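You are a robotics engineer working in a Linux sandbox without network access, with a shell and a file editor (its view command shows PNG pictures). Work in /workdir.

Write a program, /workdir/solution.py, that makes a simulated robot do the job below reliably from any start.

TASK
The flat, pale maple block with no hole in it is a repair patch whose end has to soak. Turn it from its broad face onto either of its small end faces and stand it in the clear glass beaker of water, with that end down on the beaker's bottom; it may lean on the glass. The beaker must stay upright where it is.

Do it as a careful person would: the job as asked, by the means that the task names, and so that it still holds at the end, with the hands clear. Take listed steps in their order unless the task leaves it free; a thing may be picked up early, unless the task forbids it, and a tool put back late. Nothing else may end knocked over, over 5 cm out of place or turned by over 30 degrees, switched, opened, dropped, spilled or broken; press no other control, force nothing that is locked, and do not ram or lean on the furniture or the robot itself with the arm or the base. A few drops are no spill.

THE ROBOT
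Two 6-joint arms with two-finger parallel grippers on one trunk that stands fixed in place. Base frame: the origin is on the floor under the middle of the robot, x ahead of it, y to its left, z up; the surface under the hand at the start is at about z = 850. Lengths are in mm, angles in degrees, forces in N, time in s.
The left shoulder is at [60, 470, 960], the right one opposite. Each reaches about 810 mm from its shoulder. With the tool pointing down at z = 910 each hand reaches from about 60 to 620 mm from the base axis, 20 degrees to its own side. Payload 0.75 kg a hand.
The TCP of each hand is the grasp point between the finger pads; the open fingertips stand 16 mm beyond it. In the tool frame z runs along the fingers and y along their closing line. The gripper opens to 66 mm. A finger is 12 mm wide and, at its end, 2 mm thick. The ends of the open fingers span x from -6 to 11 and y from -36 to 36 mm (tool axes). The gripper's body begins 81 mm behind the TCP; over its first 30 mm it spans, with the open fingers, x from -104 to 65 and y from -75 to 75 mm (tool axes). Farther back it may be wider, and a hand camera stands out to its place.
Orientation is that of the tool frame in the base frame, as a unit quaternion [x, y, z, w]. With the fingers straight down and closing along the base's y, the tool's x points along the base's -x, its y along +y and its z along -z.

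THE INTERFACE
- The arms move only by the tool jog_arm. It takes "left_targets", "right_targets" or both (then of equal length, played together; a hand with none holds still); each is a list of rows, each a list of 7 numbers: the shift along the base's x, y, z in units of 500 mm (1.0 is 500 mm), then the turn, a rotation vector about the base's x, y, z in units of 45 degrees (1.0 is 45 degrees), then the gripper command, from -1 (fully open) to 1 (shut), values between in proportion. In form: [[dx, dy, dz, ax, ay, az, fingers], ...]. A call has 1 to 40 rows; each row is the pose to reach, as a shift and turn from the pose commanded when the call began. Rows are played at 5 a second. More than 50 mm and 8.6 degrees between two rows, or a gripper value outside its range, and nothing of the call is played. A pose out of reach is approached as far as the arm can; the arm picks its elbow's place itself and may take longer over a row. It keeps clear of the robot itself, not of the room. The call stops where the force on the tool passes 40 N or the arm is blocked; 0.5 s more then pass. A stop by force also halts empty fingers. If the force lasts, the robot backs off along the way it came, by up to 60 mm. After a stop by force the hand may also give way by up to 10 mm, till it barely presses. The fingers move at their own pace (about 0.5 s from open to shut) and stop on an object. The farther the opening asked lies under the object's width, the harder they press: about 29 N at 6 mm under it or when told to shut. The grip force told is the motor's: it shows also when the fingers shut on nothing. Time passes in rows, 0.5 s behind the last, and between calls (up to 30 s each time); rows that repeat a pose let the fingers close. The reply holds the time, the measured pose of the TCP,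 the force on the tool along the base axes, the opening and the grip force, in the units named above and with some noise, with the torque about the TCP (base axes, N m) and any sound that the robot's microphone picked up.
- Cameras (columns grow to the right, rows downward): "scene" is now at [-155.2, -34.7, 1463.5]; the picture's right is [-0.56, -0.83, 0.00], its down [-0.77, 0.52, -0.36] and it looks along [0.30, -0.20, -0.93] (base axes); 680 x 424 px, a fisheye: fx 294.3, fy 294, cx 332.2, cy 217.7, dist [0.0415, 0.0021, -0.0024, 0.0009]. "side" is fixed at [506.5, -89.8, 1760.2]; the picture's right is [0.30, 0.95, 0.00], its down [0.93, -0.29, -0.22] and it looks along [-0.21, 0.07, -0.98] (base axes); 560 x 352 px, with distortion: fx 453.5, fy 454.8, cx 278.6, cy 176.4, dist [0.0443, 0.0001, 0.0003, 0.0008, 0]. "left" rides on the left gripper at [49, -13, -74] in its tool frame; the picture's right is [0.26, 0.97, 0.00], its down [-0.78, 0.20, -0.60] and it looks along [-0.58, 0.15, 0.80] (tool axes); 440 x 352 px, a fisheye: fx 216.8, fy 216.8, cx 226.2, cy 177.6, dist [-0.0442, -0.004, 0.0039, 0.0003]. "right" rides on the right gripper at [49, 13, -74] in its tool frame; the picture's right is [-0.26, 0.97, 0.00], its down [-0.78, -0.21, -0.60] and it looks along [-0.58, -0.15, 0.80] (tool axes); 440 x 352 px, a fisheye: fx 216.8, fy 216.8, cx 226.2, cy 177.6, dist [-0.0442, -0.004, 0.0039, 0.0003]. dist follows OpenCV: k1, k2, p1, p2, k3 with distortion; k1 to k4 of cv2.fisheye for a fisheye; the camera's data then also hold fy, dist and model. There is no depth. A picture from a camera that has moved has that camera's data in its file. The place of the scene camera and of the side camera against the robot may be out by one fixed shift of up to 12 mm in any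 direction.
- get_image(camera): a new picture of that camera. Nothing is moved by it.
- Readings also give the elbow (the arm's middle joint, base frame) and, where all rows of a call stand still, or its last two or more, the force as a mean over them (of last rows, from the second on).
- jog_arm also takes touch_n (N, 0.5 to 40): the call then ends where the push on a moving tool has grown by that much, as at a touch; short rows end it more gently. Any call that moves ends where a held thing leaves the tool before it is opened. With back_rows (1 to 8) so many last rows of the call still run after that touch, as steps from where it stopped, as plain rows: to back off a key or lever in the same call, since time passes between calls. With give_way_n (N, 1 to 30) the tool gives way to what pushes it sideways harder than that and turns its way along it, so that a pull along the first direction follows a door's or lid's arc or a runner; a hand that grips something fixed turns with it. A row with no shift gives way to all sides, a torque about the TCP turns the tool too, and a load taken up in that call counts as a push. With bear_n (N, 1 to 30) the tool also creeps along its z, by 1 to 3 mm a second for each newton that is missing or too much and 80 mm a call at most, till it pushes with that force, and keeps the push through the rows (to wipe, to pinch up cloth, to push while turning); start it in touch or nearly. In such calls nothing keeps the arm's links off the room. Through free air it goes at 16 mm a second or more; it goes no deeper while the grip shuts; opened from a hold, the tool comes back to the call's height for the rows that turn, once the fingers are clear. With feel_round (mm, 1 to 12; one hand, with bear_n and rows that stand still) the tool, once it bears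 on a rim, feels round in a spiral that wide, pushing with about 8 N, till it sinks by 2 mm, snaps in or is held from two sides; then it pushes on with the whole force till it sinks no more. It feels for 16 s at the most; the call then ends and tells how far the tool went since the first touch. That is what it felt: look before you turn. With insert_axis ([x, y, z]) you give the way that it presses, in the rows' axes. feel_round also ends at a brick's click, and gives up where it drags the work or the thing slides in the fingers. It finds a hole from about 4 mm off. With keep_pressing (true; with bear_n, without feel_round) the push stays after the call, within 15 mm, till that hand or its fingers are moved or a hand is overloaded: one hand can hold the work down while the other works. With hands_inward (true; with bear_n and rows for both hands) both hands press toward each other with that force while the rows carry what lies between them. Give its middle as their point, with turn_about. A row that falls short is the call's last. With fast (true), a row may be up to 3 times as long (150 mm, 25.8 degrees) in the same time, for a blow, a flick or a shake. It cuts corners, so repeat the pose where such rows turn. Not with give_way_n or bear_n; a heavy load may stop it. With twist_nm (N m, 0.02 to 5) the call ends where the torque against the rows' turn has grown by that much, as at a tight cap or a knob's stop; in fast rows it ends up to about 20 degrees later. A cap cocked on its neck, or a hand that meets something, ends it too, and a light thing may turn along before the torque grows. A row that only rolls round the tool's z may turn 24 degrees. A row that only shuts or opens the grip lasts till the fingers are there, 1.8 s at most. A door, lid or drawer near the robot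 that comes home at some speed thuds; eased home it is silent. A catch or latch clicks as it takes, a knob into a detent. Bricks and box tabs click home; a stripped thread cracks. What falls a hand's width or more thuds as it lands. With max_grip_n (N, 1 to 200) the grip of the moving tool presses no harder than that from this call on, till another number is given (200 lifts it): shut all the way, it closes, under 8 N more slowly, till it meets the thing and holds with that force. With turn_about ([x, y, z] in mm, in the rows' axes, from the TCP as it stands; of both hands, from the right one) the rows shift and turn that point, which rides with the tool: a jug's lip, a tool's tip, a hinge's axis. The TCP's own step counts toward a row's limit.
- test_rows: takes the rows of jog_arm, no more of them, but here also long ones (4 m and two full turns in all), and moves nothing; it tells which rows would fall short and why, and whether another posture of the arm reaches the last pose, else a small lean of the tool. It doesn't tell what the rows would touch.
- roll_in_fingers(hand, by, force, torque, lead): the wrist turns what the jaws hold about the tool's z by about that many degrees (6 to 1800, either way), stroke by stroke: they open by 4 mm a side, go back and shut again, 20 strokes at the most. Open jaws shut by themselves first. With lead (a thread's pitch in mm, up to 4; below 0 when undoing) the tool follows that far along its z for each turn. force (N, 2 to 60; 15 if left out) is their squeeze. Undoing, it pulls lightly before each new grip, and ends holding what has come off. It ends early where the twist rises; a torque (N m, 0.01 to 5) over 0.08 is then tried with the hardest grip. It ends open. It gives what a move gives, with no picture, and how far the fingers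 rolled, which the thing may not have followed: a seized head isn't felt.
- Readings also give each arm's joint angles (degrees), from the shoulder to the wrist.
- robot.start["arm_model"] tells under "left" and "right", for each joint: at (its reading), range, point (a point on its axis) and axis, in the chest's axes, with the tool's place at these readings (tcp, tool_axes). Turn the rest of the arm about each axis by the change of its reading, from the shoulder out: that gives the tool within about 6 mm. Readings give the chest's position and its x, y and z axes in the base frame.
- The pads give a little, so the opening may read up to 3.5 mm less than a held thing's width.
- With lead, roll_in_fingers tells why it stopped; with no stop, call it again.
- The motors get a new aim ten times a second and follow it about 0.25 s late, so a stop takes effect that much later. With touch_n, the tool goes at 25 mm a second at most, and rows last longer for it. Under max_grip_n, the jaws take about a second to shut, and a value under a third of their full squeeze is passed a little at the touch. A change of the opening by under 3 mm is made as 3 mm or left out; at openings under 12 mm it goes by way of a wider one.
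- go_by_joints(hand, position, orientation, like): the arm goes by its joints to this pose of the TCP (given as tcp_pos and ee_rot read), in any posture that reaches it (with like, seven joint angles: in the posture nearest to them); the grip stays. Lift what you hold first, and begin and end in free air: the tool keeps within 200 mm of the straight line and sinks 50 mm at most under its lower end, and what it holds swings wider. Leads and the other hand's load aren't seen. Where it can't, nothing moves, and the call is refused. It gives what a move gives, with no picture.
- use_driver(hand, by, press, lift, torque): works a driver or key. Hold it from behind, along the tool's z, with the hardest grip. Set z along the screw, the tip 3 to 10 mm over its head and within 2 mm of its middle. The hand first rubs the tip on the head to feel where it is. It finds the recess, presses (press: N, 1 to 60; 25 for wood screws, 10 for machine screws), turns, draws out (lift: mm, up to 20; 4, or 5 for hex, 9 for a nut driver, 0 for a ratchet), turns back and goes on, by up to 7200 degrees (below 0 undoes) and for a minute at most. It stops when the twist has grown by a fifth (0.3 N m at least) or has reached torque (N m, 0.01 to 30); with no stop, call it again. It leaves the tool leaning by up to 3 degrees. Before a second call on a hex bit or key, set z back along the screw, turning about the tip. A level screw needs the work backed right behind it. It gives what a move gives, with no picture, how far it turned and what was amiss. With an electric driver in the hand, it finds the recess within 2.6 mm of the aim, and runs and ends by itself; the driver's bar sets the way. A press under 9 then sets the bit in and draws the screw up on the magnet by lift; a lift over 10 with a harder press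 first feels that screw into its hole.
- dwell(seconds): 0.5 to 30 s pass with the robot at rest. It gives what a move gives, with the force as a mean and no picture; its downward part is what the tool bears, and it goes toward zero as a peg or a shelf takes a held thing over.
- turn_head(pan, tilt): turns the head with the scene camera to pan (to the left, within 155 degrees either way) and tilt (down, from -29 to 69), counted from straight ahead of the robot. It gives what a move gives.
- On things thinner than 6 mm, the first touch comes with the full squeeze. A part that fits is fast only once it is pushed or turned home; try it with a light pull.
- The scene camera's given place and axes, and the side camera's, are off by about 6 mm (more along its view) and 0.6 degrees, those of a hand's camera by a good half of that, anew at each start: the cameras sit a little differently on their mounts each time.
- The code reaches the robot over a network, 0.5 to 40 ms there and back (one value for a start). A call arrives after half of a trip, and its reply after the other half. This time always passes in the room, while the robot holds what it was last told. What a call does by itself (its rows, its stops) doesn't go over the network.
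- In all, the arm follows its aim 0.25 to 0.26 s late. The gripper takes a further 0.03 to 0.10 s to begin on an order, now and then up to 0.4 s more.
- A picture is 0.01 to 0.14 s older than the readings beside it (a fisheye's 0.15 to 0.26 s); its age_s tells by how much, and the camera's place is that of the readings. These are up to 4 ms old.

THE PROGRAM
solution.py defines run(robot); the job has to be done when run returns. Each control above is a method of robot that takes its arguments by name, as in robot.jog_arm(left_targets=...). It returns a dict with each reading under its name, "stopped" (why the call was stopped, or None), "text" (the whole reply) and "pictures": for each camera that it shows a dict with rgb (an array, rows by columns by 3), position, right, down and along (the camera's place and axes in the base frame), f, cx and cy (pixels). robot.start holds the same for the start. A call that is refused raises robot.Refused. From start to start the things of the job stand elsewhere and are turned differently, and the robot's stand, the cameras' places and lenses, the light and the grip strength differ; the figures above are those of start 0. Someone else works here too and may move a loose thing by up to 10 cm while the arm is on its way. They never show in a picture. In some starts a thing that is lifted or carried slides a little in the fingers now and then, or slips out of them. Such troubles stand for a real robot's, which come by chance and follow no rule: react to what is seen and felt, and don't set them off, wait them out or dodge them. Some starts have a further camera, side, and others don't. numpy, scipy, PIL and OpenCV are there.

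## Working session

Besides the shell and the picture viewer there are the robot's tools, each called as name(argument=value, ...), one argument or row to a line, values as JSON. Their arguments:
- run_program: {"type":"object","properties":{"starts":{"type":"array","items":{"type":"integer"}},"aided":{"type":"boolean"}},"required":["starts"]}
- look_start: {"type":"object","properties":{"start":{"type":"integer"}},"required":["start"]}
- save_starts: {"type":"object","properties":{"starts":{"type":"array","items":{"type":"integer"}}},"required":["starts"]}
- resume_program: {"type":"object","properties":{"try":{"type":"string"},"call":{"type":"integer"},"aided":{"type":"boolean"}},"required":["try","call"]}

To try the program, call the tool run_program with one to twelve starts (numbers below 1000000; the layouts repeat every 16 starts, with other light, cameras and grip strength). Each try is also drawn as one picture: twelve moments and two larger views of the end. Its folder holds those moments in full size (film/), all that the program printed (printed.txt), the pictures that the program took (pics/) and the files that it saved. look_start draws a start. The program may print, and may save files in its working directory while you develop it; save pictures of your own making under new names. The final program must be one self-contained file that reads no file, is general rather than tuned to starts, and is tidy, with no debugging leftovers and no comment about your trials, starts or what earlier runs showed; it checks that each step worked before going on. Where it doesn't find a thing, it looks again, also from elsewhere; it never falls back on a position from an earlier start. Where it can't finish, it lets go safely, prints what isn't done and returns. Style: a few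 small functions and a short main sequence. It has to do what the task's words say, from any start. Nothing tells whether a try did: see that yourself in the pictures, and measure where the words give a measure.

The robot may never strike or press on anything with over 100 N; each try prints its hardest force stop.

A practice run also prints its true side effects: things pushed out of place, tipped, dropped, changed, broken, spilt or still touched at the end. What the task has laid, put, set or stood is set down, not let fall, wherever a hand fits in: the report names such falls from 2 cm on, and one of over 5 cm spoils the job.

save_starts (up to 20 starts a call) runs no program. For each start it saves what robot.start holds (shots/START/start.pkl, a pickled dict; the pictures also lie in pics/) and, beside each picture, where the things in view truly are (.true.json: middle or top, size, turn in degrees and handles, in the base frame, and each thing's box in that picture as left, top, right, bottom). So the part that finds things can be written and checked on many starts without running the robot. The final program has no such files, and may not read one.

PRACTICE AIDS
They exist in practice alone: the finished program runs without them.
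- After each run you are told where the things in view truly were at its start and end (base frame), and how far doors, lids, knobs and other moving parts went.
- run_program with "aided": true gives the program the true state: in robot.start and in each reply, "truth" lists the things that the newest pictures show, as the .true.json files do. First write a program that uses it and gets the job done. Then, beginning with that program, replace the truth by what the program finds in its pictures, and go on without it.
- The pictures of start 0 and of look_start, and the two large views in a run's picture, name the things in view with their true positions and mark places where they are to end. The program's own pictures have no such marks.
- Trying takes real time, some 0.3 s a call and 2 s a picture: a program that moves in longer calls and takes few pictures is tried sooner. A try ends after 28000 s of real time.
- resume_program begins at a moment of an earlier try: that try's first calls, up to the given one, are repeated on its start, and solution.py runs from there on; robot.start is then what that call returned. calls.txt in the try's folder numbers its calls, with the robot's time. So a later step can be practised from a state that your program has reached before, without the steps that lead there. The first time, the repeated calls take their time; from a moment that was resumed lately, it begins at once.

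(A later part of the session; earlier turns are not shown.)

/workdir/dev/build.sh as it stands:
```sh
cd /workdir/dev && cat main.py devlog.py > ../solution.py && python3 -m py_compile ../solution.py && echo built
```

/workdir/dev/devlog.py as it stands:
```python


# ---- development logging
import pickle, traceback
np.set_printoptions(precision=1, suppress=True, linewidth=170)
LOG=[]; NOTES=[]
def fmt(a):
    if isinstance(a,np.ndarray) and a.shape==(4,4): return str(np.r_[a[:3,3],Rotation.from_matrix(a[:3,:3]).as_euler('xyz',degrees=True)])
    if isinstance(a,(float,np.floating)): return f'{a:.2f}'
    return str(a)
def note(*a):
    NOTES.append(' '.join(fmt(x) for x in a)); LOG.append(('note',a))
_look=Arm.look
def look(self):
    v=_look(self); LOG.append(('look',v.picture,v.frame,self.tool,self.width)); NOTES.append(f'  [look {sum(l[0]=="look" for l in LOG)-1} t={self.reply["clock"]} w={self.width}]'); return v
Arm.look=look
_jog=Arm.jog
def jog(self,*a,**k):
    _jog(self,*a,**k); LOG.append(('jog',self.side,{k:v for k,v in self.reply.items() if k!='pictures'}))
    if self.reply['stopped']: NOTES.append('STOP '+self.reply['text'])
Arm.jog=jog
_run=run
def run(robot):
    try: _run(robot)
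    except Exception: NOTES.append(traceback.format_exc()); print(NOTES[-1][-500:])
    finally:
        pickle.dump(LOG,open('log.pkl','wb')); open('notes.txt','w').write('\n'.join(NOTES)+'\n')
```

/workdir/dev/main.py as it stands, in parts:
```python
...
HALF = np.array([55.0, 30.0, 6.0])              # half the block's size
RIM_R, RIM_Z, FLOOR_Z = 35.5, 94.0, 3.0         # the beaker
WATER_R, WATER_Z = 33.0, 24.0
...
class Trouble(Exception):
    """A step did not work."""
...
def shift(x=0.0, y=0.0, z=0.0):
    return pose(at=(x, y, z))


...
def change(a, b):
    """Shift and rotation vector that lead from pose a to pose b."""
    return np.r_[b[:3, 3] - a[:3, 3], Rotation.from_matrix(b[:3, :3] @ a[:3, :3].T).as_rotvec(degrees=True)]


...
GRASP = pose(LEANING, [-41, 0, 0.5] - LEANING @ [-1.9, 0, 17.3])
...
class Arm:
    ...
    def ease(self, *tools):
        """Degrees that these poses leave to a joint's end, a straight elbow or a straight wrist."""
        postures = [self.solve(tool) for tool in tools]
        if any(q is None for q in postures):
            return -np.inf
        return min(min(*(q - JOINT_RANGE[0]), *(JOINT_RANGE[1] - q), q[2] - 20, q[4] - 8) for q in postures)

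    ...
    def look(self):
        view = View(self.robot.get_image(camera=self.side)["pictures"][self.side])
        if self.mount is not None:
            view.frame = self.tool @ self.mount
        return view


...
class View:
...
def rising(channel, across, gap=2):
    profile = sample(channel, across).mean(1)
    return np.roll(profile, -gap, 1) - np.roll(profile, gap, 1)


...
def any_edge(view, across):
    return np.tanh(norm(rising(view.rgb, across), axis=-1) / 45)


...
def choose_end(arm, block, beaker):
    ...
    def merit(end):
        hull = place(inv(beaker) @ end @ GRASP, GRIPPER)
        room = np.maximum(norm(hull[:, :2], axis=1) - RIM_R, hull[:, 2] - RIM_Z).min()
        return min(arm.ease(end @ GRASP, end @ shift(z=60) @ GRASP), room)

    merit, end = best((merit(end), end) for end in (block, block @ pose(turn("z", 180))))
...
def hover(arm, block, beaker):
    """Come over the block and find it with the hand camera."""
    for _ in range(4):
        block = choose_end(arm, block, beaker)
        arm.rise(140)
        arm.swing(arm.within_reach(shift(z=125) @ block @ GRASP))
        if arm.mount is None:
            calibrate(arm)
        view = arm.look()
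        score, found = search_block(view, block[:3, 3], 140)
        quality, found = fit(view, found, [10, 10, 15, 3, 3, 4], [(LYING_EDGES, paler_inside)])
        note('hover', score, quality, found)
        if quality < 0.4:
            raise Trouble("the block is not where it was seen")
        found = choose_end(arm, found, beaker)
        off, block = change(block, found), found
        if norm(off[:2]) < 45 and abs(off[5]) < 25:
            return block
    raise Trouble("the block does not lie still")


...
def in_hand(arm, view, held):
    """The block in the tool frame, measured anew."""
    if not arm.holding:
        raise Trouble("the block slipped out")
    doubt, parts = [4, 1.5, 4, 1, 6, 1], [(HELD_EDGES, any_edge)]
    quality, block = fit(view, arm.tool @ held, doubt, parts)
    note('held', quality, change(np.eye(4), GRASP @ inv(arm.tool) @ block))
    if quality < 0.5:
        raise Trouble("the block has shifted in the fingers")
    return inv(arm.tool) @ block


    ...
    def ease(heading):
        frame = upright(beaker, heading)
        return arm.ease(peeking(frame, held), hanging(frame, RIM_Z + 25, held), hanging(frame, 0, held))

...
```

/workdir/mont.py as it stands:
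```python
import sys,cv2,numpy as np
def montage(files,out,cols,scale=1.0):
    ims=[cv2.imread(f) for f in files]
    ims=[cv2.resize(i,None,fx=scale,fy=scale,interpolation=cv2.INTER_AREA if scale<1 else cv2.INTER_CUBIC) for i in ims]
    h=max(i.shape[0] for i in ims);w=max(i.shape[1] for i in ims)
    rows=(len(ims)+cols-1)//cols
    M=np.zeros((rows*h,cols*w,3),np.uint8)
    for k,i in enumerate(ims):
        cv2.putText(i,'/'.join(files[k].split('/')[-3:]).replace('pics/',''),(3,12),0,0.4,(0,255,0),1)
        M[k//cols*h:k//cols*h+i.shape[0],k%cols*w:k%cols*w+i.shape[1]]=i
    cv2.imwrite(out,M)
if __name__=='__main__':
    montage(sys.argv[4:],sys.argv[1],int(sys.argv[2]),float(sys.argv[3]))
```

```bash
cd /workdir && sed -i "s/; LOG.append(('note',a))/; LOG.append(('note',[str(x) if isinstance(x,Exception) else x for x in a]))/" dev/devlog.py; grep -v look runs/008_start1/notes.txt; grep -v look runs/008_start4/notes.txt; cat runs/008_start3/calls.txt | cut -c1-150; ls runs/008_start3/pics | grep png
```

```text
survey 0.93 [ 394.  -109.1] 0.81 [372.  80.]
end 32.95
fingers 0.51 [ 2.6  4.9  0.2 -0.   0.   0.1]
hover 0.79 0.76 [ 390.3 -103.8  862.1    2.4   -3.9   82. ]
end 34.08
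pick 60 0.70 [ 0.5  6.3 -0.2  0.5 -0.1  1.1]
pick 30 0.70 [-0.1  3.8 -1.  -0.3 -0.1  0.3]
pick 14 0.70 [ 0.4  1.7  0.7  0.3 -0.3  0.1]
pick 0 0.60 [ 2.   1.2 -2.1 -0.4 -1.  -0.1]
pick 0 0.60 [ 0.4 -0.6 -0.7  0.  -0.2 -0.2]
held 0.69 [-1.2  0.5  0.7 -0.1 -0.2  0.5]
heading 31.97 -35.00
held 0.89 [-1.5  0.7  0.7  0.1 -0.   0.6]
peek 0.93 0.75 [ 373.7   73.5  846.2   -4.7    0.7 -110.6]
held 0.91 [-1.1  0.5  0.4 -0.1 -0.1  0.3]
insert 119.00 0.64 [  0.1  -4.9 117.2] [-1.   0.8] [ 3.  -2.2] [378.3  73.8 940.6] [2.4, 9.1, 0.2]
held 0.89 [-1.2  0.6  0.5 -0.  -0.1  0.4]
insert 101.00 0.66 [ -2.2  -0.3 104. ] [-0.3 -0. ] [ 2.7 -2. ] [379.2  72.3 938.8] [-1.2, -1.4, -2.5]
held 0.81 [-1.1  0.5  0.4 -0.2 -0.1  0.2]
insert 82.00 0.74 [-1.   1.2 82.7] [ 0.3 -0.1] [ 3.1 -2.1] [381.7  71.4 940.1] [-3.2, -9.2, -3.2]
held 0.86 [-1.2  0.5  0.4 -0.1 -0.1  0.4]
insert 55 0.76 [-2.   0.1 52.3] [-0.3 -0.4] [ 3.  -2.5] [383.6  70.1 939.8] [-0.2, -0.2, -2.3]
held 0.74 [-0.4  0.5  1.   0.9 -1.5  1.3]
insert 25 0.81 [-3.6 -1.  24.6] [-1.7 -0.9] [ 2.6 -2.7] [386.3  69.2 941.8] [-3.0, -9.2, -1.7]
held 0.61 [-1.   0.7  0.9  0.7 -0.7  1.2]
insert 2.00 0.60 [ 0.7 -1.2  5.2] [ 1.2 -0.1] [ 2.6 -2.7] [387.6  69.6 941.4] [-1.9, -6.2, -0.7]
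survey 0.72 [428.8 -64.7] 0.79 [300.  74.]
end 33.23
fingers 0.43 [-2.4  1.3  2.9 -0.1  0.   0.1]
hover 0.85 0.81 [432.  -69.9 853.5  -0.4   1.8  23.8]
end 35.65
pick 60 0.73 [-6.1 -3.4 -3.5 -0.1  0.4  0.2]
pick 30 0.71 [-2.1 -2.  -0.9  0.5 -0.1 -0.1]
pick 14 0.71 [-0.5 -0.7  0.8 -0.4  0.4 -0.3]
pick 0 0.56 [-0.5  1.3  1.2  0.9 -0.9  0.2]
held 0.51 [ 0.4 -0.5 -1.7  0.1  0.1 -0.7]
heading 35.71 40.00
held 0.77 [-0.5 -0.9 -1.4 -0.3  0.6 -1. ]
peek 0.91 0.69 [306.6  81.  856.7   3.   -0.7  -0.6]
held 0.76 [-0.5 -0.9 -1.5 -0.4  0.7 -0.9]
insert 119.00 0.67 [  2.3  -2.4 124.7] [ 0.5 -0.7] [-0.2 -2.6] [304.5  74.6 946.4] [9.0, 9.0, 1.2]
held 0.71 [-0.6 -0.8 -1.3 -0.3  0.6 -0.9]
insert 101.00 0.61 [-2.8  1.5 96.1] [-0.6 -0. ] [ 0.2 -3. ] [304.4  75.1 949.5] [-0.9, -0.8, -1.9]
held 0.76 [-0.6 -0.8 -1.4 -0.1  0.7 -0.7]
insert 101.00 0.66 [ -0.2  -0.8 102.4] [ 0.5 -0.4] [ 0.1 -2.5] [304.3  75.5 948.2] [-2.0, 0.1, -2.5]
held 0.70 [-0.6 -0.8 -1.4 -0.2  0.6 -0.7]
insert 82.00 0.66 [-0.6 -0.  81.9] [-0.1  0.4] [-0.1 -2.6] [303.6  75.1 948.9] [-8.1, -8.4, -4.6]
held 0.76 [-0.5 -0.8 -1.4 -0.3  0.7 -0.9]
insert 55 0.68 [-0.5 -0.4 53.6] [ 0. -0.] [-0.  -2.5] [304.1  75.4 949.6] [1.5, 3.2, -0.6]
held 0.60 [-1.9  1.7  2.3 -0.5 -1.7 -1.2]
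insert 25 0.58 [-7.6 -2.1 26.2] [-2.5  0. ] [-0.  -2.5] [303.5  74.9 949.5] [-4.0, -5.8, -4.7]
held 0.58 [-2.8  1.9  4.4  0.6 -3.2 -0. ]
insert 2.00 0.50 [-3.9 -3.5  6.9] [-0.9 -1.3] [-0.1 -2.3] [303.7  75.2 951.5] [1.0, -2.6, -1.1]
1 6.0 s jog_arm
2 7.1 s turn_head
3 7.1 s get_image
4 13.3 s jog_arm
5 19.0 s jog_arm
6 19.0 s get_image
7 19.1 s get_image
8 26.3 s jog_arm
9 33.5 s jog_arm
10 33.5 s get_image
11 36.1 s jog_arm
12 36.1 s get_image
13 38.9 s jog_arm
14 40.9 s jog_arm
15 40.9 s get_image
16 43.6 s jog_arm
17 43.6 s get_image
18 46.3 s jog_arm
19 46.3 s get_image
20 48.4 s jog_arm
21 48.4 s get_image
22 50.6 s jog_arm
23 50.6 s get_image
24 52.5 s jog_arm
25 52.5 s get_image
26 54.5 s jog_arm
27 54.5 s get_image
28 56.5 s jog_arm
29 56.5 s get_image
30 58.2 s jog_arm
31 60.3 s jog_arm
32 60.3 s get_image
000_left.png
000_right.png
000_scene.png
000_side.png
004_scene.png
009_right.png
010_right.png
015_right.png
017_right.png
021_right.png
023_right.png
026_right.png
028_right.png
030_right.png
033_right.png
035_right.png
037_right.png
041_right.png
```

View /workdir/runs/008_start1/film.png

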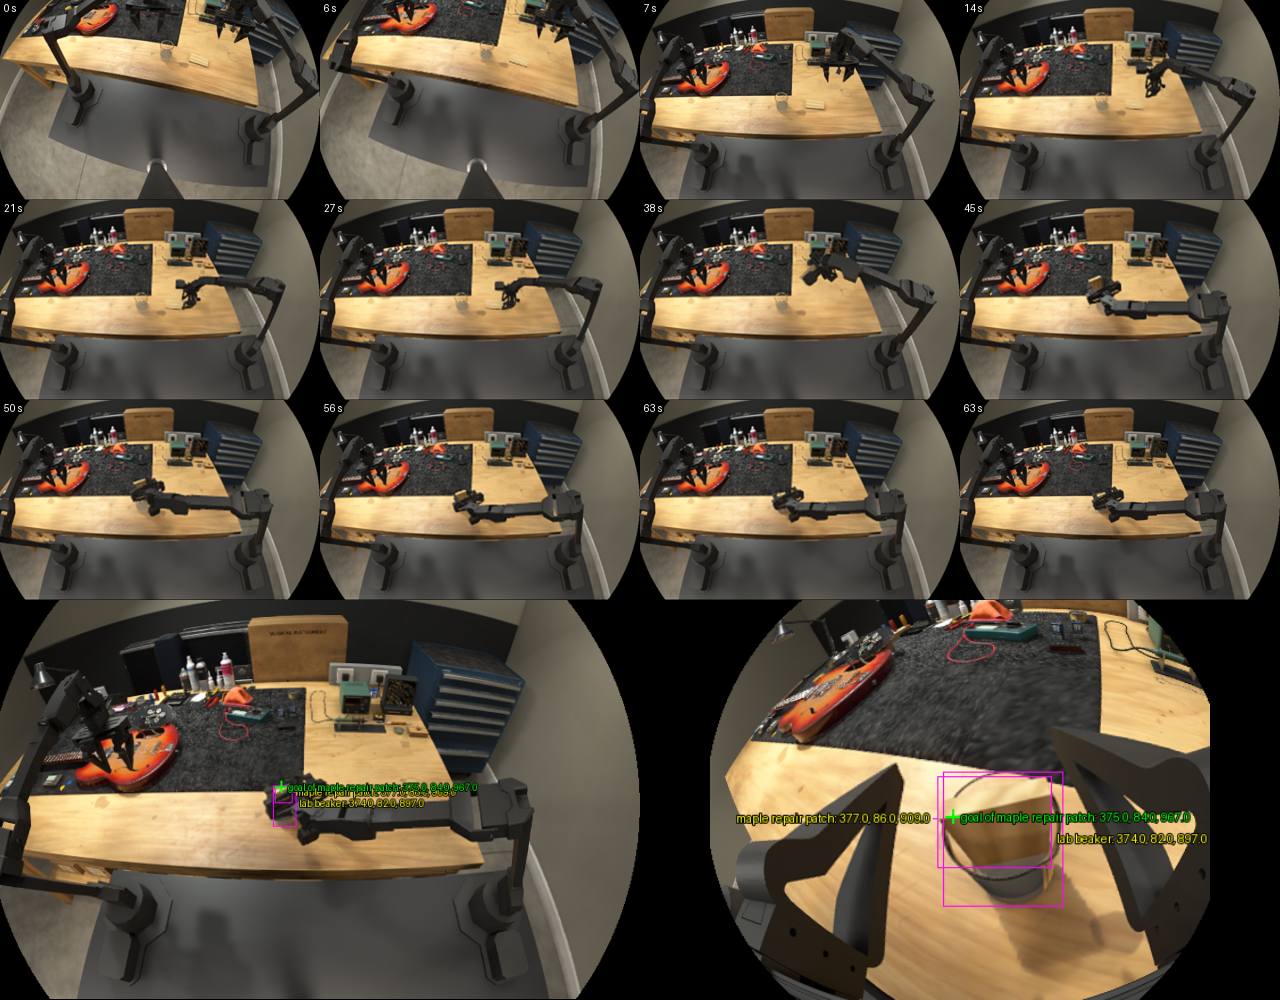

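```bash
cd /workdir && P=runs/008_start3/pics; python3 mont.py v/a.png 4 1.1 $P/{010,015,017,021,023,026,028,030,033,035,037,041}_right.png
```

```text
(no output)
```

View /workdir/v/a.png

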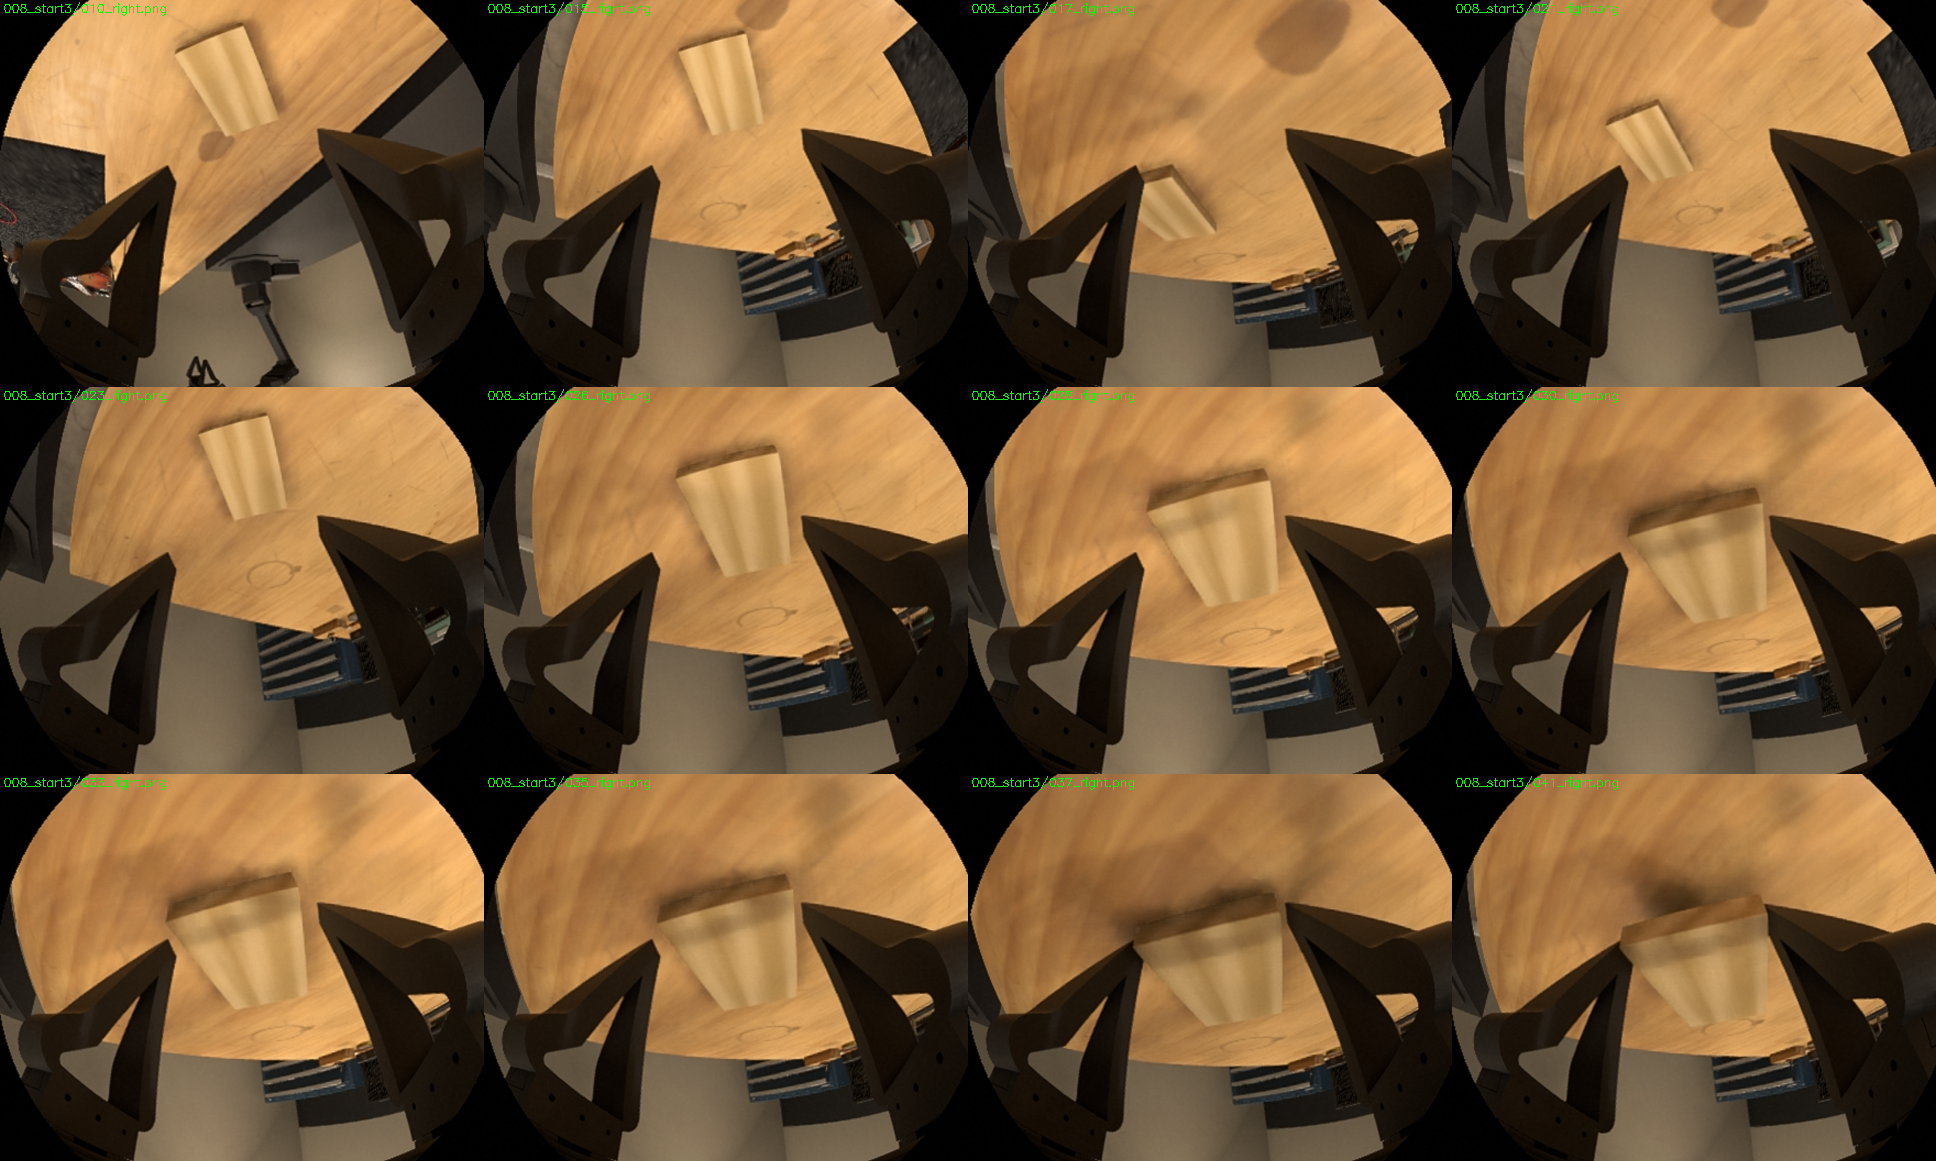

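```bash
cd /workdir/dev && python3 - <<'E'
s=open('main.py').read()
s=s.replace('''    return np.tanh(norm(rising(view.rgb, across), axis=-1) / 45)''','''    return np.tanh(np.hypot(norm(rising(view.rgb, across), axis=-1) / 45, rising(view.pale, across) / 0.04))''')
s=s.replace('''        return min(arm.ease(end @ GRASP, end @ shift(z=60) @ GRASP), room)
''','''        swivel = norm(change(arm.tool, end @ GRASP)[3:])
        return min(arm.ease(end @ GRASP, end @ shift(z=60) @ GRASP), room, 25) + (180 - swivel) / 30
''')
s=s.replace('''        view = arm.look()
        held = in_hand(arm, view, held)
        quality, beaker''','''        view = arm.look()
        if heights[0] > RIM_Z - 20:
            held = in_hand(arm, view, held)
        quality, beaker''')
s=s.replace("RIM_R, RIM_Z, FLOOR_Z = 35.5, 94.0, 3.0","RIM_R, RIM_Z, FLOOR_Z = 35.5, 94.0, 4.0")
s=s.replace("if quality < 0.5:\n        raise Trouble(\"the block has shifted","if quality < 0.4:\n        raise Trouble(\"the block has shifted")
open('main.py','w').write(s)
E
sh build.sh
```

```text
built
```

run_program(
  starts=[0,2,3,5,6,7,8,9,10,11,12,13],
)

```text
start 0: the program ran to its end; ended at 89 s after 57 calls; force stops 0; side effects: none; picture: runs/009_start0/film.png
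truly, at the start (base frame, mm): maple repair patch middle [368.0, -114.0, 856.0], turned -30.0 degrees; lab beaker middle [530.0, -28.0, 897.0], turned 76.0 degrees
truly, at the end (base frame, mm): maple repair patch middle [531.0, -25.0, 916.0], turned 84.0 degrees; lab beaker middle [530.0, -26.0, 897.0], turned 76.0 degrees; amplifier fuse middle [890.0, 110.0, 859.0], turned -20.0 degrees; single coil pickup middle [915.0, 54.0, 863.0], turned -82.0 degrees

start 2: the program ran to its end; ended at 84 s after 54 calls; force stops 0; side effects: none; picture: runs/009_start2/film.png
truly, at the start (base frame, mm): maple repair patch middle [323.0, -94.0, 856.0], turned 178.0 degrees; lab beaker middle [425.0, 91.0, 897.0], turned 70.0 degrees
truly, at the end (base frame, mm): maple repair patch middle [420.0, 99.0, 909.0], turned -109.0 degrees; lab beaker middle [419.0, 95.0, 897.0], turned 74.0 degrees; amplifier fuse middle [790.0, 110.0, 859.0], turned -20.0 degrees; single coil pickup middle [815.0, 54.0, 863.0], turned -82.0 degrees

start 3: the program ran to its end; ended at 68 s after 47 calls; force stops 0; side effects: none; picture: runs/009_start3/film.png
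truly, at the start (base frame, mm): maple repair patch middle [414.0, -118.0, 856.0], turned -42.0 degrees; lab beaker middle [446.0, 165.0, 897.0], turned -77.0 degrees
truly, at the end (base frame, mm): maple repair patch middle [446.0, 161.0, 909.0], turned -78.0 degrees; lab beaker middle [446.0, 164.0, 897.0], turned -79.0 degrees; amplifier fuse middle [840.0, 160.0, 859.0], turned -20.0 degrees

start 5: the program ran to its end; ended at 90 s after 56 calls; force stops 0; side effects: none; picture: runs/009_start5/film.png
truly, at the start (base frame, mm): maple repair patch middle [384.0, -139.0, 856.0], turned 120.0 degrees; lab beaker middle [450.0, 106.0, 897.0], turned -141.0 degrees
truly, at the end (base frame, mm): maple repair patch middle [453.0, 110.0, 909.0], turned 40.0 degrees; lab beaker middle [452.0, 110.0, 897.0], turned -142.0 degrees

start 6: the program ran to its end; ended at 63 s after 39 calls; force stops 0; side effects: none; picture: runs/009_start6/film.png
truly, at the start (base frame, mm): maple repair patch middle [530.0, -62.0, 856.0], turned 30.0 degrees; lab beaker middle [349.0, -8.0, 897.0], turned 21.0 degrees
truly, at the end (base frame, mm): maple repair patch middle [354.0, 2.0, 916.0], turned 13.0 degrees; lab beaker middle [354.0, 1.0, 897.0], turned 20.0 degrees

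start 7: the program ran to its end; ended at 34 s after 24 calls; force stops 0; side effects: none; picture: runs/009_start7/film.png
truly, at the start (base frame, mm): maple repair patch middle [511.0, -171.0, 856.0], turned -135.0 degrees; lab beaker middle [328.0, 22.0, 897.0], turned 136.0 degrees
truly, at the end (base frame, mm): maple repair patch middle [509.0, -174.0, 856.0], turned -136.0 degrees; lab beaker middle [328.0, 22.0, 897.0], turned 136.0 degrees; cored solder wire middle [827.0, -199.0, 851.0], turned -87.0 degrees; soldering iron middle [885.0, -228.0, 889.0], turned -90.0 degrees; soldering iron cradle middle [885.0, -247.0, 873.0], turned -90.0 degrees
ine
    self.follow(lambda t: self.posture(pose(nudge(t * way)[:3, :3] @ start[:3, :3], start[:3, 3] + t * way[:3]), like))
    ~~~~~~~~~~~^^^^^^^^^^^^^^^^^^^^^^^^^^^^^^^^^^^^^^^^^^^^^^^^^^^^^^^^^^^^^^^^^^^^^^^^^^^^^^^^^^^^^^^^^^^^^^^^^^^^^^^^
  File "solution.py", line 165, in follow
    raise Trouble(f"the arm was stopped ({self.reply['stopped']})")
<run_path>.Trouble: the arm was stopped (stopped in row 6 (right hand): the held thing left the tool; the commanded pose is now the measured one)

start 8: the program ran to its end; ended at 64 s after 43 calls; force stops 0; side effects: none; picture: runs/009_start8/film.png
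truly, at the start (base frame, mm): maple repair patch middle [386.0, -119.0, 856.0], turned 28.0 degrees; lab beaker middle [423.0, 125.0, 897.0], turned -125.0 degrees
truly, at the end (base frame, mm): maple repair patch middle [424.0, 123.0, 918.0], turned 28.0 degrees; lab beaker middle [426.0, 124.0, 897.0], turned -124.0 degrees; amplifier fuse middle [840.0, 160.0, 859.0], turned -20.0 degrees

start 9: the program ran to its end; ended at 73 s after 47 calls; force stops 0; side effects: none; picture: runs/009_start9/film.png
truly, at the start (base frame, mm): maple repair patch middle [438.0, -141.0, 856.0], turned -103.0 degrees; lab beaker middle [431.0, 44.0, 897.0], turned 137.0 degrees
truly, at the end (base frame, mm): maple repair patch middle [432.0, 46.0, 916.0], turned -156.0 degrees; lab beaker middle [434.0, 45.0, 897.0], turned 135.0 degrees

start 10: the program ran to its end; ended at 97 s after 58 calls; force stops 0; side effects: none; picture: runs/009_start10/film.png
truly, at the start (base frame, mm): maple repair patch middle [380.0, -109.0, 856.0], turned -100.0 degrees; lab beaker middle [420.0, 15.0, 897.0], turned -143.0 degrees
truly, at the end (base frame, mm): maple repair patch middle [418.0, 14.0, 918.0], turned -102.0 degrees; lab beaker middle [419.0, 15.0, 897.0], turned -142.0 degrees

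start 11: the program ran to its end; ended at 72 s after 55 calls; force stops 0; side effects: none; picture: runs/009_start11/film.png
truly, at the start (base frame, mm): maple repair patch middle [291.0, -203.0, 856.0], turned -55.0 degrees; lab beaker middle [391.0, 49.0, 897.0], turned 92.0 degrees
truly, at the end (base frame, mm): maple repair patch middle [389.0, 52.0, 915.0], turned -67.0 degrees; lab beaker middle [390.0, 50.0, 897.0], turned 93.0 degrees

start 12: the program ran to its end; ended at 81 s after 52 calls; force stops 0; side effects: none; picture: runs/009_start12/film.png
truly, at the start (base frame, mm): maple repair patch middle [353.0, -69.0, 856.0], turned 174.0 degrees; lab beaker middle [493.0, 127.0, 897.0], turned 28.0 degrees
truly, at the end (base frame, mm): maple repair patch middle [489.0, 131.0, 909.0], turned -157.0 degrees; lab beaker middle [487.0, 131.0, 897.0], turned 23.0 degrees

start 13: the program ran to its end; ended at 55 s after 37 calls; force stops 0; side effects: none; picture: runs/009_start13/film.png
truly, at the start (base frame, mm): maple repair patch middle [354.0, -193.0, 856.0], turned 21.0 degrees; lab beaker middle [365.0, 7.0, 897.0], turned 166.0 degrees
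truly, at the end (base frame, mm): maple repair patch middle [368.0, 7.0, 909.0], turned 169.0 degrees; lab beaker middle [370.0, 7.0, 897.0], turned 169.0 degrees
```

```bash
cd /workdir && for s in 0 6 8 9 10 11 13; do echo "== $s"; grep -E "^insert|trouble|STOP" runs/009_start$s/notes.txt; grep held runs/009_start$s/notes.txt | tail -1; tail -3 runs/009_start$s/notes.txt | tr '\n' ' '; echo; done; cat runs/009_start7/notes.txt | head -40
```

```text
== 0
trouble the block has moved
insert 119.00 0.63 [  1.8   3.6 122.9] [0.8 2.4] [-1.2  0.6] [529.1 -24.1 938. ] [-0.4, -1.2, -2.4]
insert 101.00 0.66 [ -1.1  -0.7 104.4] [0.1 0.2] [-1.2  0.4] [528.9 -24.  937.5] [-5.9, -3.6, -4.6]
insert 82.00 0.67 [-0.3  0.5 98.9] [-1.1  1.1] [-1.5  0.4] [528.1 -23.7 936.8] [11.8, 5.8, 6.1]
insert 109.00 0.63 [ -1.1   1.7 100.6] [-0.9 -0.7] [-1.4  0.1] [528.1 -23.5 936.1] [2.8, 3.0, 1.0]
insert 101.00 0.66 [-0.3  0.5 99.9] [-0.8 -0.7] [-1.2 -0.3] [528.3 -23.6 936.1] [-7.5, -4.0, -2.6]
insert 82.00 0.61 [-2.2 -1.1 74. ] [-0.7 -0.3] [-1.  -0.5] [527.7 -23.3 936.3] [-9.2, -5.0, -5.5]
insert 55 0.63 [-1.  -0.5 56.2] [-0.1 -0.1] [-1.3 -0.6] [527.5 -22.5 936.3] [2.7, 2.8, -1.6]
insert 25 0.49 [-2.2 -1.5 25. ] [-0.3 -0.7] [-0.7 -1. ] [526.4 -22.1 937.5] [-5.9, -3.2, -2.4]
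insert 3.00 0.49 [ 1.2 -1.8 11.9] [ 1.1 -0.4] [-0.4 -1. ] [527.5 -20.6 939.5] [4.2, -0.6, 2.7]
held 0.82 [ 1.2  0.5 -0.7 -0.2  1.  -0.2]
insert 3.00 0.49 [ 1.2 -1.8 11.9] [ 1.1 -0.4] [-0.4 -1. ] [527.5 -20.6 939.5] [4.2, -0.6, 2.7]   [look 22 t=87.0 w=65.9]   [look 23 t=89.4 w=65.9] 
== 6
insert 119.00 0.63 [  0.6   3.3 129.7] [-0.4  1.4] [ 0.4 -7.2] [342.4  14.6 947.5] [0.8, 4.5, -2.5]
insert 101.00 0.67 [  0.2   1.8 100.6] [-0.8 -0.1] [-0.3 -7.7] [343.2  12.  948.1] [1.3, 1.1, -1.8]
insert 101.00 0.68 [  1.4  -1.  103.2] [-0.1  0.1] [-0.6 -7.8] [343.2  12.2 947. ] [1.0, 6.9, -1.0]
insert 82.00 0.71 [-0.3  0.6 80. ] [-0.6 -0.7] [-0.7 -8.3] [343.5   9.2 946.5] [-1.6, -1.7, -4.0]
insert 55 0.69 [-0.2 -0.1 55.2] [-0.1  0.3] [-0.7 -8.2] [343.4   9.4 946.7] [0.7, -0.5, -1.4]
insert 25 0.74 [-2.3 -0.4 28.3] [ 0.6 -0.2] [-0.5 -8.4] [346.2   9.3 946.6] [-2.4, -6.7, -2.0]
insert 3.00 0.60 [ 0.7  0.3 10.5] [0.7 0. ] [-0.4 -8.3] [349.5  10.6 945.9] [1.2, 3.0, 3.8]
held 0.93 [ 0.4 -0.9  1.  -0.1  0.7 -1.3]
insert 3.00 0.60 [ 0.7  0.3 10.5] [0.7 0. ] [-0.4 -8.3] [349.5  10.6 945.9] [1.2, 3.0, 3.8]   [look 15 t=60.6 w=66.1]   [look 16 t=63.0 w=66.1] 
== 8
insert 119.00 0.79 [  1.8   1.1 124. ] [ 1.1 -0.4] [-4.1  1.6] [424.  125.4 931.4] [10.5, 11.2, 2.6]
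insert 101.00 0.79 [-2.3 -1.4 98.5] [-0.3  0.2] [-3.7  1.6] [421.6 125.5 931.1] [-7.5, -8.0, -3.9]
insert 101.00 0.73 [  3.3  -1.6 109.2] [ 0.6 -1. ] [-3.6  1.3] [422.2 125.6 931.7] [6.7, 8.6, 2.0]
insert 101.00 0.76 [-2.9  0.2 95.8] [-0.4  0.7] [-3.6  1.4] [421.  126.3 931.6] [-2.2, -1.0, -3.0]
insert 82.00 0.81 [-2.2  0.2 78.7] [-0.7 -0. ] [-3.4  1.3] [419.6 126.6 932.4] [-8.7, -9.0, -4.6]
insert 55 0.82 [-1.5  0.2 53.9] [0.1 0.1] [-3.5  1.2] [417.8 128.  933.4] [-1.9, -0.4, -3.3]
insert 25 0.80 [-0.3  0.5 23.8] [-0.2  0.3] [-3.6  0.8] [416.7 128.7 934.5] [-3.8, -3.9, -2.4]
insert 3.00 0.68 [ 1.7 -0.3 13.1] [ 0.7 -0.5] [-3.3  0.8] [416.4 129.4 935.7] [-3.3, -4.6, 0.2]
held 0.89 [-0.5 -0.2  1.5  0.6 -0.3 -0. ]
insert 3.00 0.68 [ 1.7 -0.3 13.1] [ 0.7 -0.5] [-3.3  0.8] [416.4 129.4 935.7] [-3.3, -4.6, 0.2]   [look 17 t=61.2 w=65.9]   [look 18 t=63.5 w=65.9] 
== 9
insert 119.00 0.73 [ -0.6  -2.8 121.1] [-1.2 -1. ] [-0.3 -1.7] [426.1  48.9 941.7] [-1.3, -6.3, -2.7]
insert 101.00 0.77 [ -0.1   1.2 101.8] [-0.7 -0.2] [-0.9 -2. ] [426.2  48.3 941.1] [2.6, 7.0, -0.8]
insert 82.00 0.77 [-0.3  2.1 94. ] [0.6 2.8] [-1.4 -0.9] [425.8  51.8 942. ] [3.5, 12.3, 5.6]
insert 109.00 0.75 [ -1.2  -0.6 107.1] [-1.  -2.1] [-1.5 -2.2] [426.2  48.6 941.4] [-1.8, -7.1, -4.0]
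insert 101.00 0.75 [ -0.1   1.7 105.1] [0.5 0.7] [-1.2 -2. ] [426.2  48.4 941.2] [0.0, 0.7, -1.8]
insert 101.00 0.78 [ 0.2 -0.1 99.6] [-0.1 -0.1] [-1.1 -2. ] [426.2  48.4 941.2] [0.8, 2.0, -3.9]
insert 82.00 0.81 [-0.6 -0.7 83.4] [-0.2  0.2] [-1.4 -2. ] [426.3  47.8 941. ] [-0.2, -1.7, -3.0]
insert 55 0.84 [-0.7  0.5 55. ] [0.1 0.7] [-1.7 -1.3] [426.9  47.6 941.6] [1.8, 6.6, -1.4]
insert 25 0.87 [-1.9 -0.  26.5] [ 0.1 -0. ] [-1.6 -1.5] [428.8  47.4 941.6] [-3.1, -4.5, -0.7]
insert 3.00 0.72 [ 0.6  0.1 10.8] [ 0.7 -0.1] [-1.4 -1.5] [430.2  47.6 941.7] [-3.5, -10.1, 1.1]
held 0.93 [-2.8  0.4  0.7  0.7 -0.3  0.6]
insert 3.00 0.72 [ 0.6  0.1 10.8] [ 0.7 -0.1] [-1.4 -1.5] [430.2  47.6 941.7] [-3.5, -10.1, 1.1]   [look 19 t=70.2 w=65.9]   [look 20 t=72.7 w=65.9] 
== 10
trouble the block has moved
trouble the block is not where it was seen
insert 119.00 0.73 [  0.    1.4 119.7] [-0.4  0.2] [-0.9  0. ] [417.6  13.5 938.8] [1.3, 1.5, -2.0]
insert 101.00 0.72 [ -1.9  -1.5 101. ] [ 0.  -0.4] [-0.3  0.1] [416.7  13.7 939.5] [-5.8, -2.3, -5.2]
insert 101.00 0.73 [  0.    1.3 101.1] [-0.2 -0. ] [-0.4 -0.1] [417.9  13.6 939.5] [-11.1, -6.9, -7.1]
insert 101.00 0.71 [ -0.7  -1.3 102.5] [-0.1 -0.2] [-0.5 -0.6] [417.6  14.7 940.3] [2.2, 0.7, 0.0]
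insert 101.00 0.75 [  1.8  -1.4 103.1] [ 0.4 -0.2] [-0.7 -0.2] [417.3  13.7 939.2] [1.2, 2.3, -2.0]
insert 101.00 0.73 [  0.1   1.1 101.7] [-0.6  0.2] [-0.4 -0.8] [417.5  13.7 939.2] [-0.9, -1.0, -2.9]
insert 82.00 0.75 [-1.1 -0.6 82.1] [ 0.2 -0.3] [-0.4 -0.5] [416.9  14.1 939.5] [0.4, -0.1, -1.0]
insert 55 0.75 [-1.3  0.1 52.7] [-0.  -0.4] [ 0.  -0.4] [416.1  14.8 939.7] [-2.4, -0.6, -2.1]
insert 25 0.76 [-1.6  0.2 25.5] [-0.1  0.3] [-0.3 -0.7] [415.3  15.4 940.5] [3.2, 3.2, -1.3]
insert 3.00 0.69 [ 1.8 -0.4 12.9] [ 0.6 -0.2] [-0.2 -0.7] [415.1  15.5 940.3] [-8.8, -6.6, 1.3]
held 0.88 [ 5.8  0.1 -4.1 -0.3  4.5  0.3]
insert 3.00 0.69 [ 1.8 -0.4 12.9] [ 0.6 -0.2] [-0.2 -0.7] [415.1  15.5 940.3] [-8.8, -6.6, 1.3]   [look 24 t=94.4 w=65.9]   [look 25 t=96.7 w=65.9] 
== 11
insert 119.00 0.72 [  0.5   0.7 121. ] [-0.5 -0.4] [ 0.1 -1.2] [391.2  51.4 942.7] [-0.5, -0.5, -1.9]
insert 101.00 0.72 [-2.5 -2.4 99.2] [-0.6 -0.2] [ 0.3 -1.6] [391.2  51.7 943.6] [4.6, 2.2, -1.0]
insert 101.00 0.77 [  1.5   2.1 102.5] [0.1 0.1] [ 0.2 -1.7] [391.1  51.6 943.5] [3.9, 4.6, 0.7]
insert 101.00 0.69 [ -1.4  -1.2 100.7] [-0.2 -0.3] [ 0.6 -1.9] [391.   51.6 943.4] [2.8, 0.9, -2.2]
insert 101.00 0.76 [  1.3   1.1 101.6] [-0.1  0.9] [-0.1 -2.1] [391.2  51.5 943.3] [-3.4, -4.2, -3.5]
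insert 82.00 0.73 [ 0.7  2.3 94.4] [-1.2  2.8] [-1.4 -2.7] [390.7  51.6 944.5] [11.4, 7.6, 4.6]
insert 109.00 0.73 [ -4.1   1.8 105.6] [-0.7 -3. ] [ 0.5 -2.5] [391.4  52.2 943.5] [1.7, 1.8, -0.9]
insert 101.00 0.73 [ -0.4   1.  100.2] [-0.8 -0.3] [ 0.8 -3.3] [391.8  52.5 944.9] [-9.4, -7.1, -4.3]
insert 82.00 0.72 [-0.4 -1.6 94.9] [ 1. -2.] [ 1.1 -2.2] [393.2  52.5 944.5] [-3.2, -2.5, 3.5]
insert 109.00 0.71 [ -0.9  -1.3 106.7] [-0.8  0.9] [ 0.3 -2.5] [391.6  52.  944.1] [-4.5, -4.4, 2.3]
insert 101.00 0.74 [-0.5  1.  99.3] [-0.2  0.2] [ 0.4 -2.5] [391.5  52.  943.8] [-4.9, -3.6, -0.1]
insert 82.00 0.76 [-0.7  0.1 69.9] [-0.8  0.1] [ 1.2 -2.6] [392.1  52.6 945.4] [-9.5, -7.7, -3.4]
insert 55 0.77 [-1.6 -0.2 55. ] [0.1 0. ] [ 1.  -2.4] [392.3  52.  944.9] [-8.3, -8.0, -3.0]
insert 25 0.77 [-0.  -0.1 27.6] [0.2 0.4] [ 0.4 -2.3] [391.5  52.  945.4] [-0.6, -1.8, 0.5]
insert 3.00 0.62 [ 3.5  0.2 10. ] [1.  0.1] [ 0.3 -2.5] [391.9  51.7 945.9] [-0.8, 0.7, 1.8]
held 0.85 [ 2.1  0.   1.7  0.2 -2.8  0.2]
insert 3.00 0.62 [ 3.5  0.2 10. ] [1.  0.1] [ 0.3 -2.5] [391.9  51.7 945.9] [-0.8, 0.7, 1.8]   [look 23 t=69.5 w=65.9]   [look 24 t=71.9 w=65.9] 
== 13
insert 119.00 0.75 [ -0.3   0.2 118.8] [-0.8  0. ] [-3.9  2.1] [362.5   7.  931.6] [0.5, 2.7, -1.4]
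insert 101.00 0.69 [ -2.4   0.1 103.2] [ 0.3 -0.3] [-3.8  2.5] [360.5   7.1 930.5] [-7.2, -5.0, -3.6]
insert 82.00 0.67 [-1.9 -1.8 81. ] [ 0.2 -0. ] [-3.8  2.7] [358.4   8.1 930.2] [-0.5, 1.6, -0.3]
insert 55 0.67 [-1.6 -1.  54. ] [-0.2 -0.5] [-3.   2.6] [357.4   8.8 930.8] [-3.9, -2.5, -2.1]
insert 25 0.71 [-1.9  0.2 25.2] [-0.1  0.4] [-3.5  2.4] [356.1   9.9 931.2] [-7.0, -5.2, -1.2]
insert 3.00 0.51 [-1.5  1.2  2.8] [-0.8  0.3] [-3.6  1.3] [356.8  11.1 932.6] [4.0, 2.8, 0.2]
held 0.89 [-0.4  1.  -1.6 -0.5  0.5  1.3]
insert 3.00 0.51 [-1.5  1.2  2.8] [-0.8  0.3] [-3.6  1.3] [356.8  11.1 932.6] [4.0, 2.8, 0.2]   [look 14 t=52.9 w=66.0]   [look 15 t=55.3 w=66.0] 
survey 0.62 [ 513.4 -174.1] 0.83 [324.  24.]
end 29.33
  [look 0 t=12.5 w=66.0]
fingers 0.47 [-0.3 -2.5  1.1  0.   0.1 -0.1]
  [look 1 t=12.5 w=66.0]
hover 0.56 0.69 [ 509.5 -179.   847.7   -2.1    2.7   47.7]
end 30.84
  [look 2 t=15.3 w=66.0]
pick 60 0.64 [-7.4 -3.4 -0.3  0.4 -1.   0.5]
  [look 3 t=17.5 w=66.0]
pick 30 0.62 [-3.1 -1.6 -0.8 -0.1  0.  -0.1]
  [look 4 t=19.5 w=66.0]
pick 14 0.53 [-0.2 -0.4 -0.  -0.2 -0.2  0. ]
  [look 5 t=21.4 w=66.0]
pick 0 0.46 [-3.4 -0.4 -0.7  0.   0.3 -0.5]
  [look 6 t=23.4 w=66.0]
pick 0 0.46 [ 3.4 -1.2 -3.4  1.  -2.1  1.7]
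  [look 7 t=25.4 w=66.0]
pick 0 0.54 [-2.3  1.7  3.3 -0.9  1.8 -1.7]
  [look 8 t=27.4 w=66.0]
pick 0 0.49 [-1.7  0.8 -0.1 -0.1  0.4 -0. ]
  [look 9 t=31.3 w=59.0]
held 0.53 [ 0.8  1.8  1.2 -1.1 -1.6 -2.1]
STOP clock: 33.6
left_tcp_pos: [280.0, 432.2, 1155.1]
left_ee_rot: [0.001, 1.0, -0.008, -0.002]
left_force: [0.3, -0.7, 1.2]
left_ft_torque: [0.06, 0.23, 0.03]
left_width: 66.0
left_grasp_force: 0.0
left_joint angles: [8.9, -22.7, 0.0, 94.2, 1.0, 108.6, 9.1]
left_elbow: [-0.1, 479.0, 1259.9]
right_tcp_pos: [479.8, -202.3, 965.0]
right_ee_rot: [-0.405, 0.9, 0.044, 0.156]
right_force: [-2.0, -0.1, -1.3]
right_ft_torque: [-0.01, -0.12, -0.01]
right_width: 0.0
right_grasp_force: 23.0
right_joint angles: [31.5, 16.9, 0.0, 87.6, 3.2, 57.2, -18.4]
right_elbow: [182.8, -395.1, 1229.9]
```

```bash
cd /workdir && F=""; for s in 0 6 8 13; do F="$F $(ls runs/009_start$s/pics/*_right.png | tail -3)"; done; python3 mont.py v/a.png 3 1.4 $F
```

```text
(no output)
```

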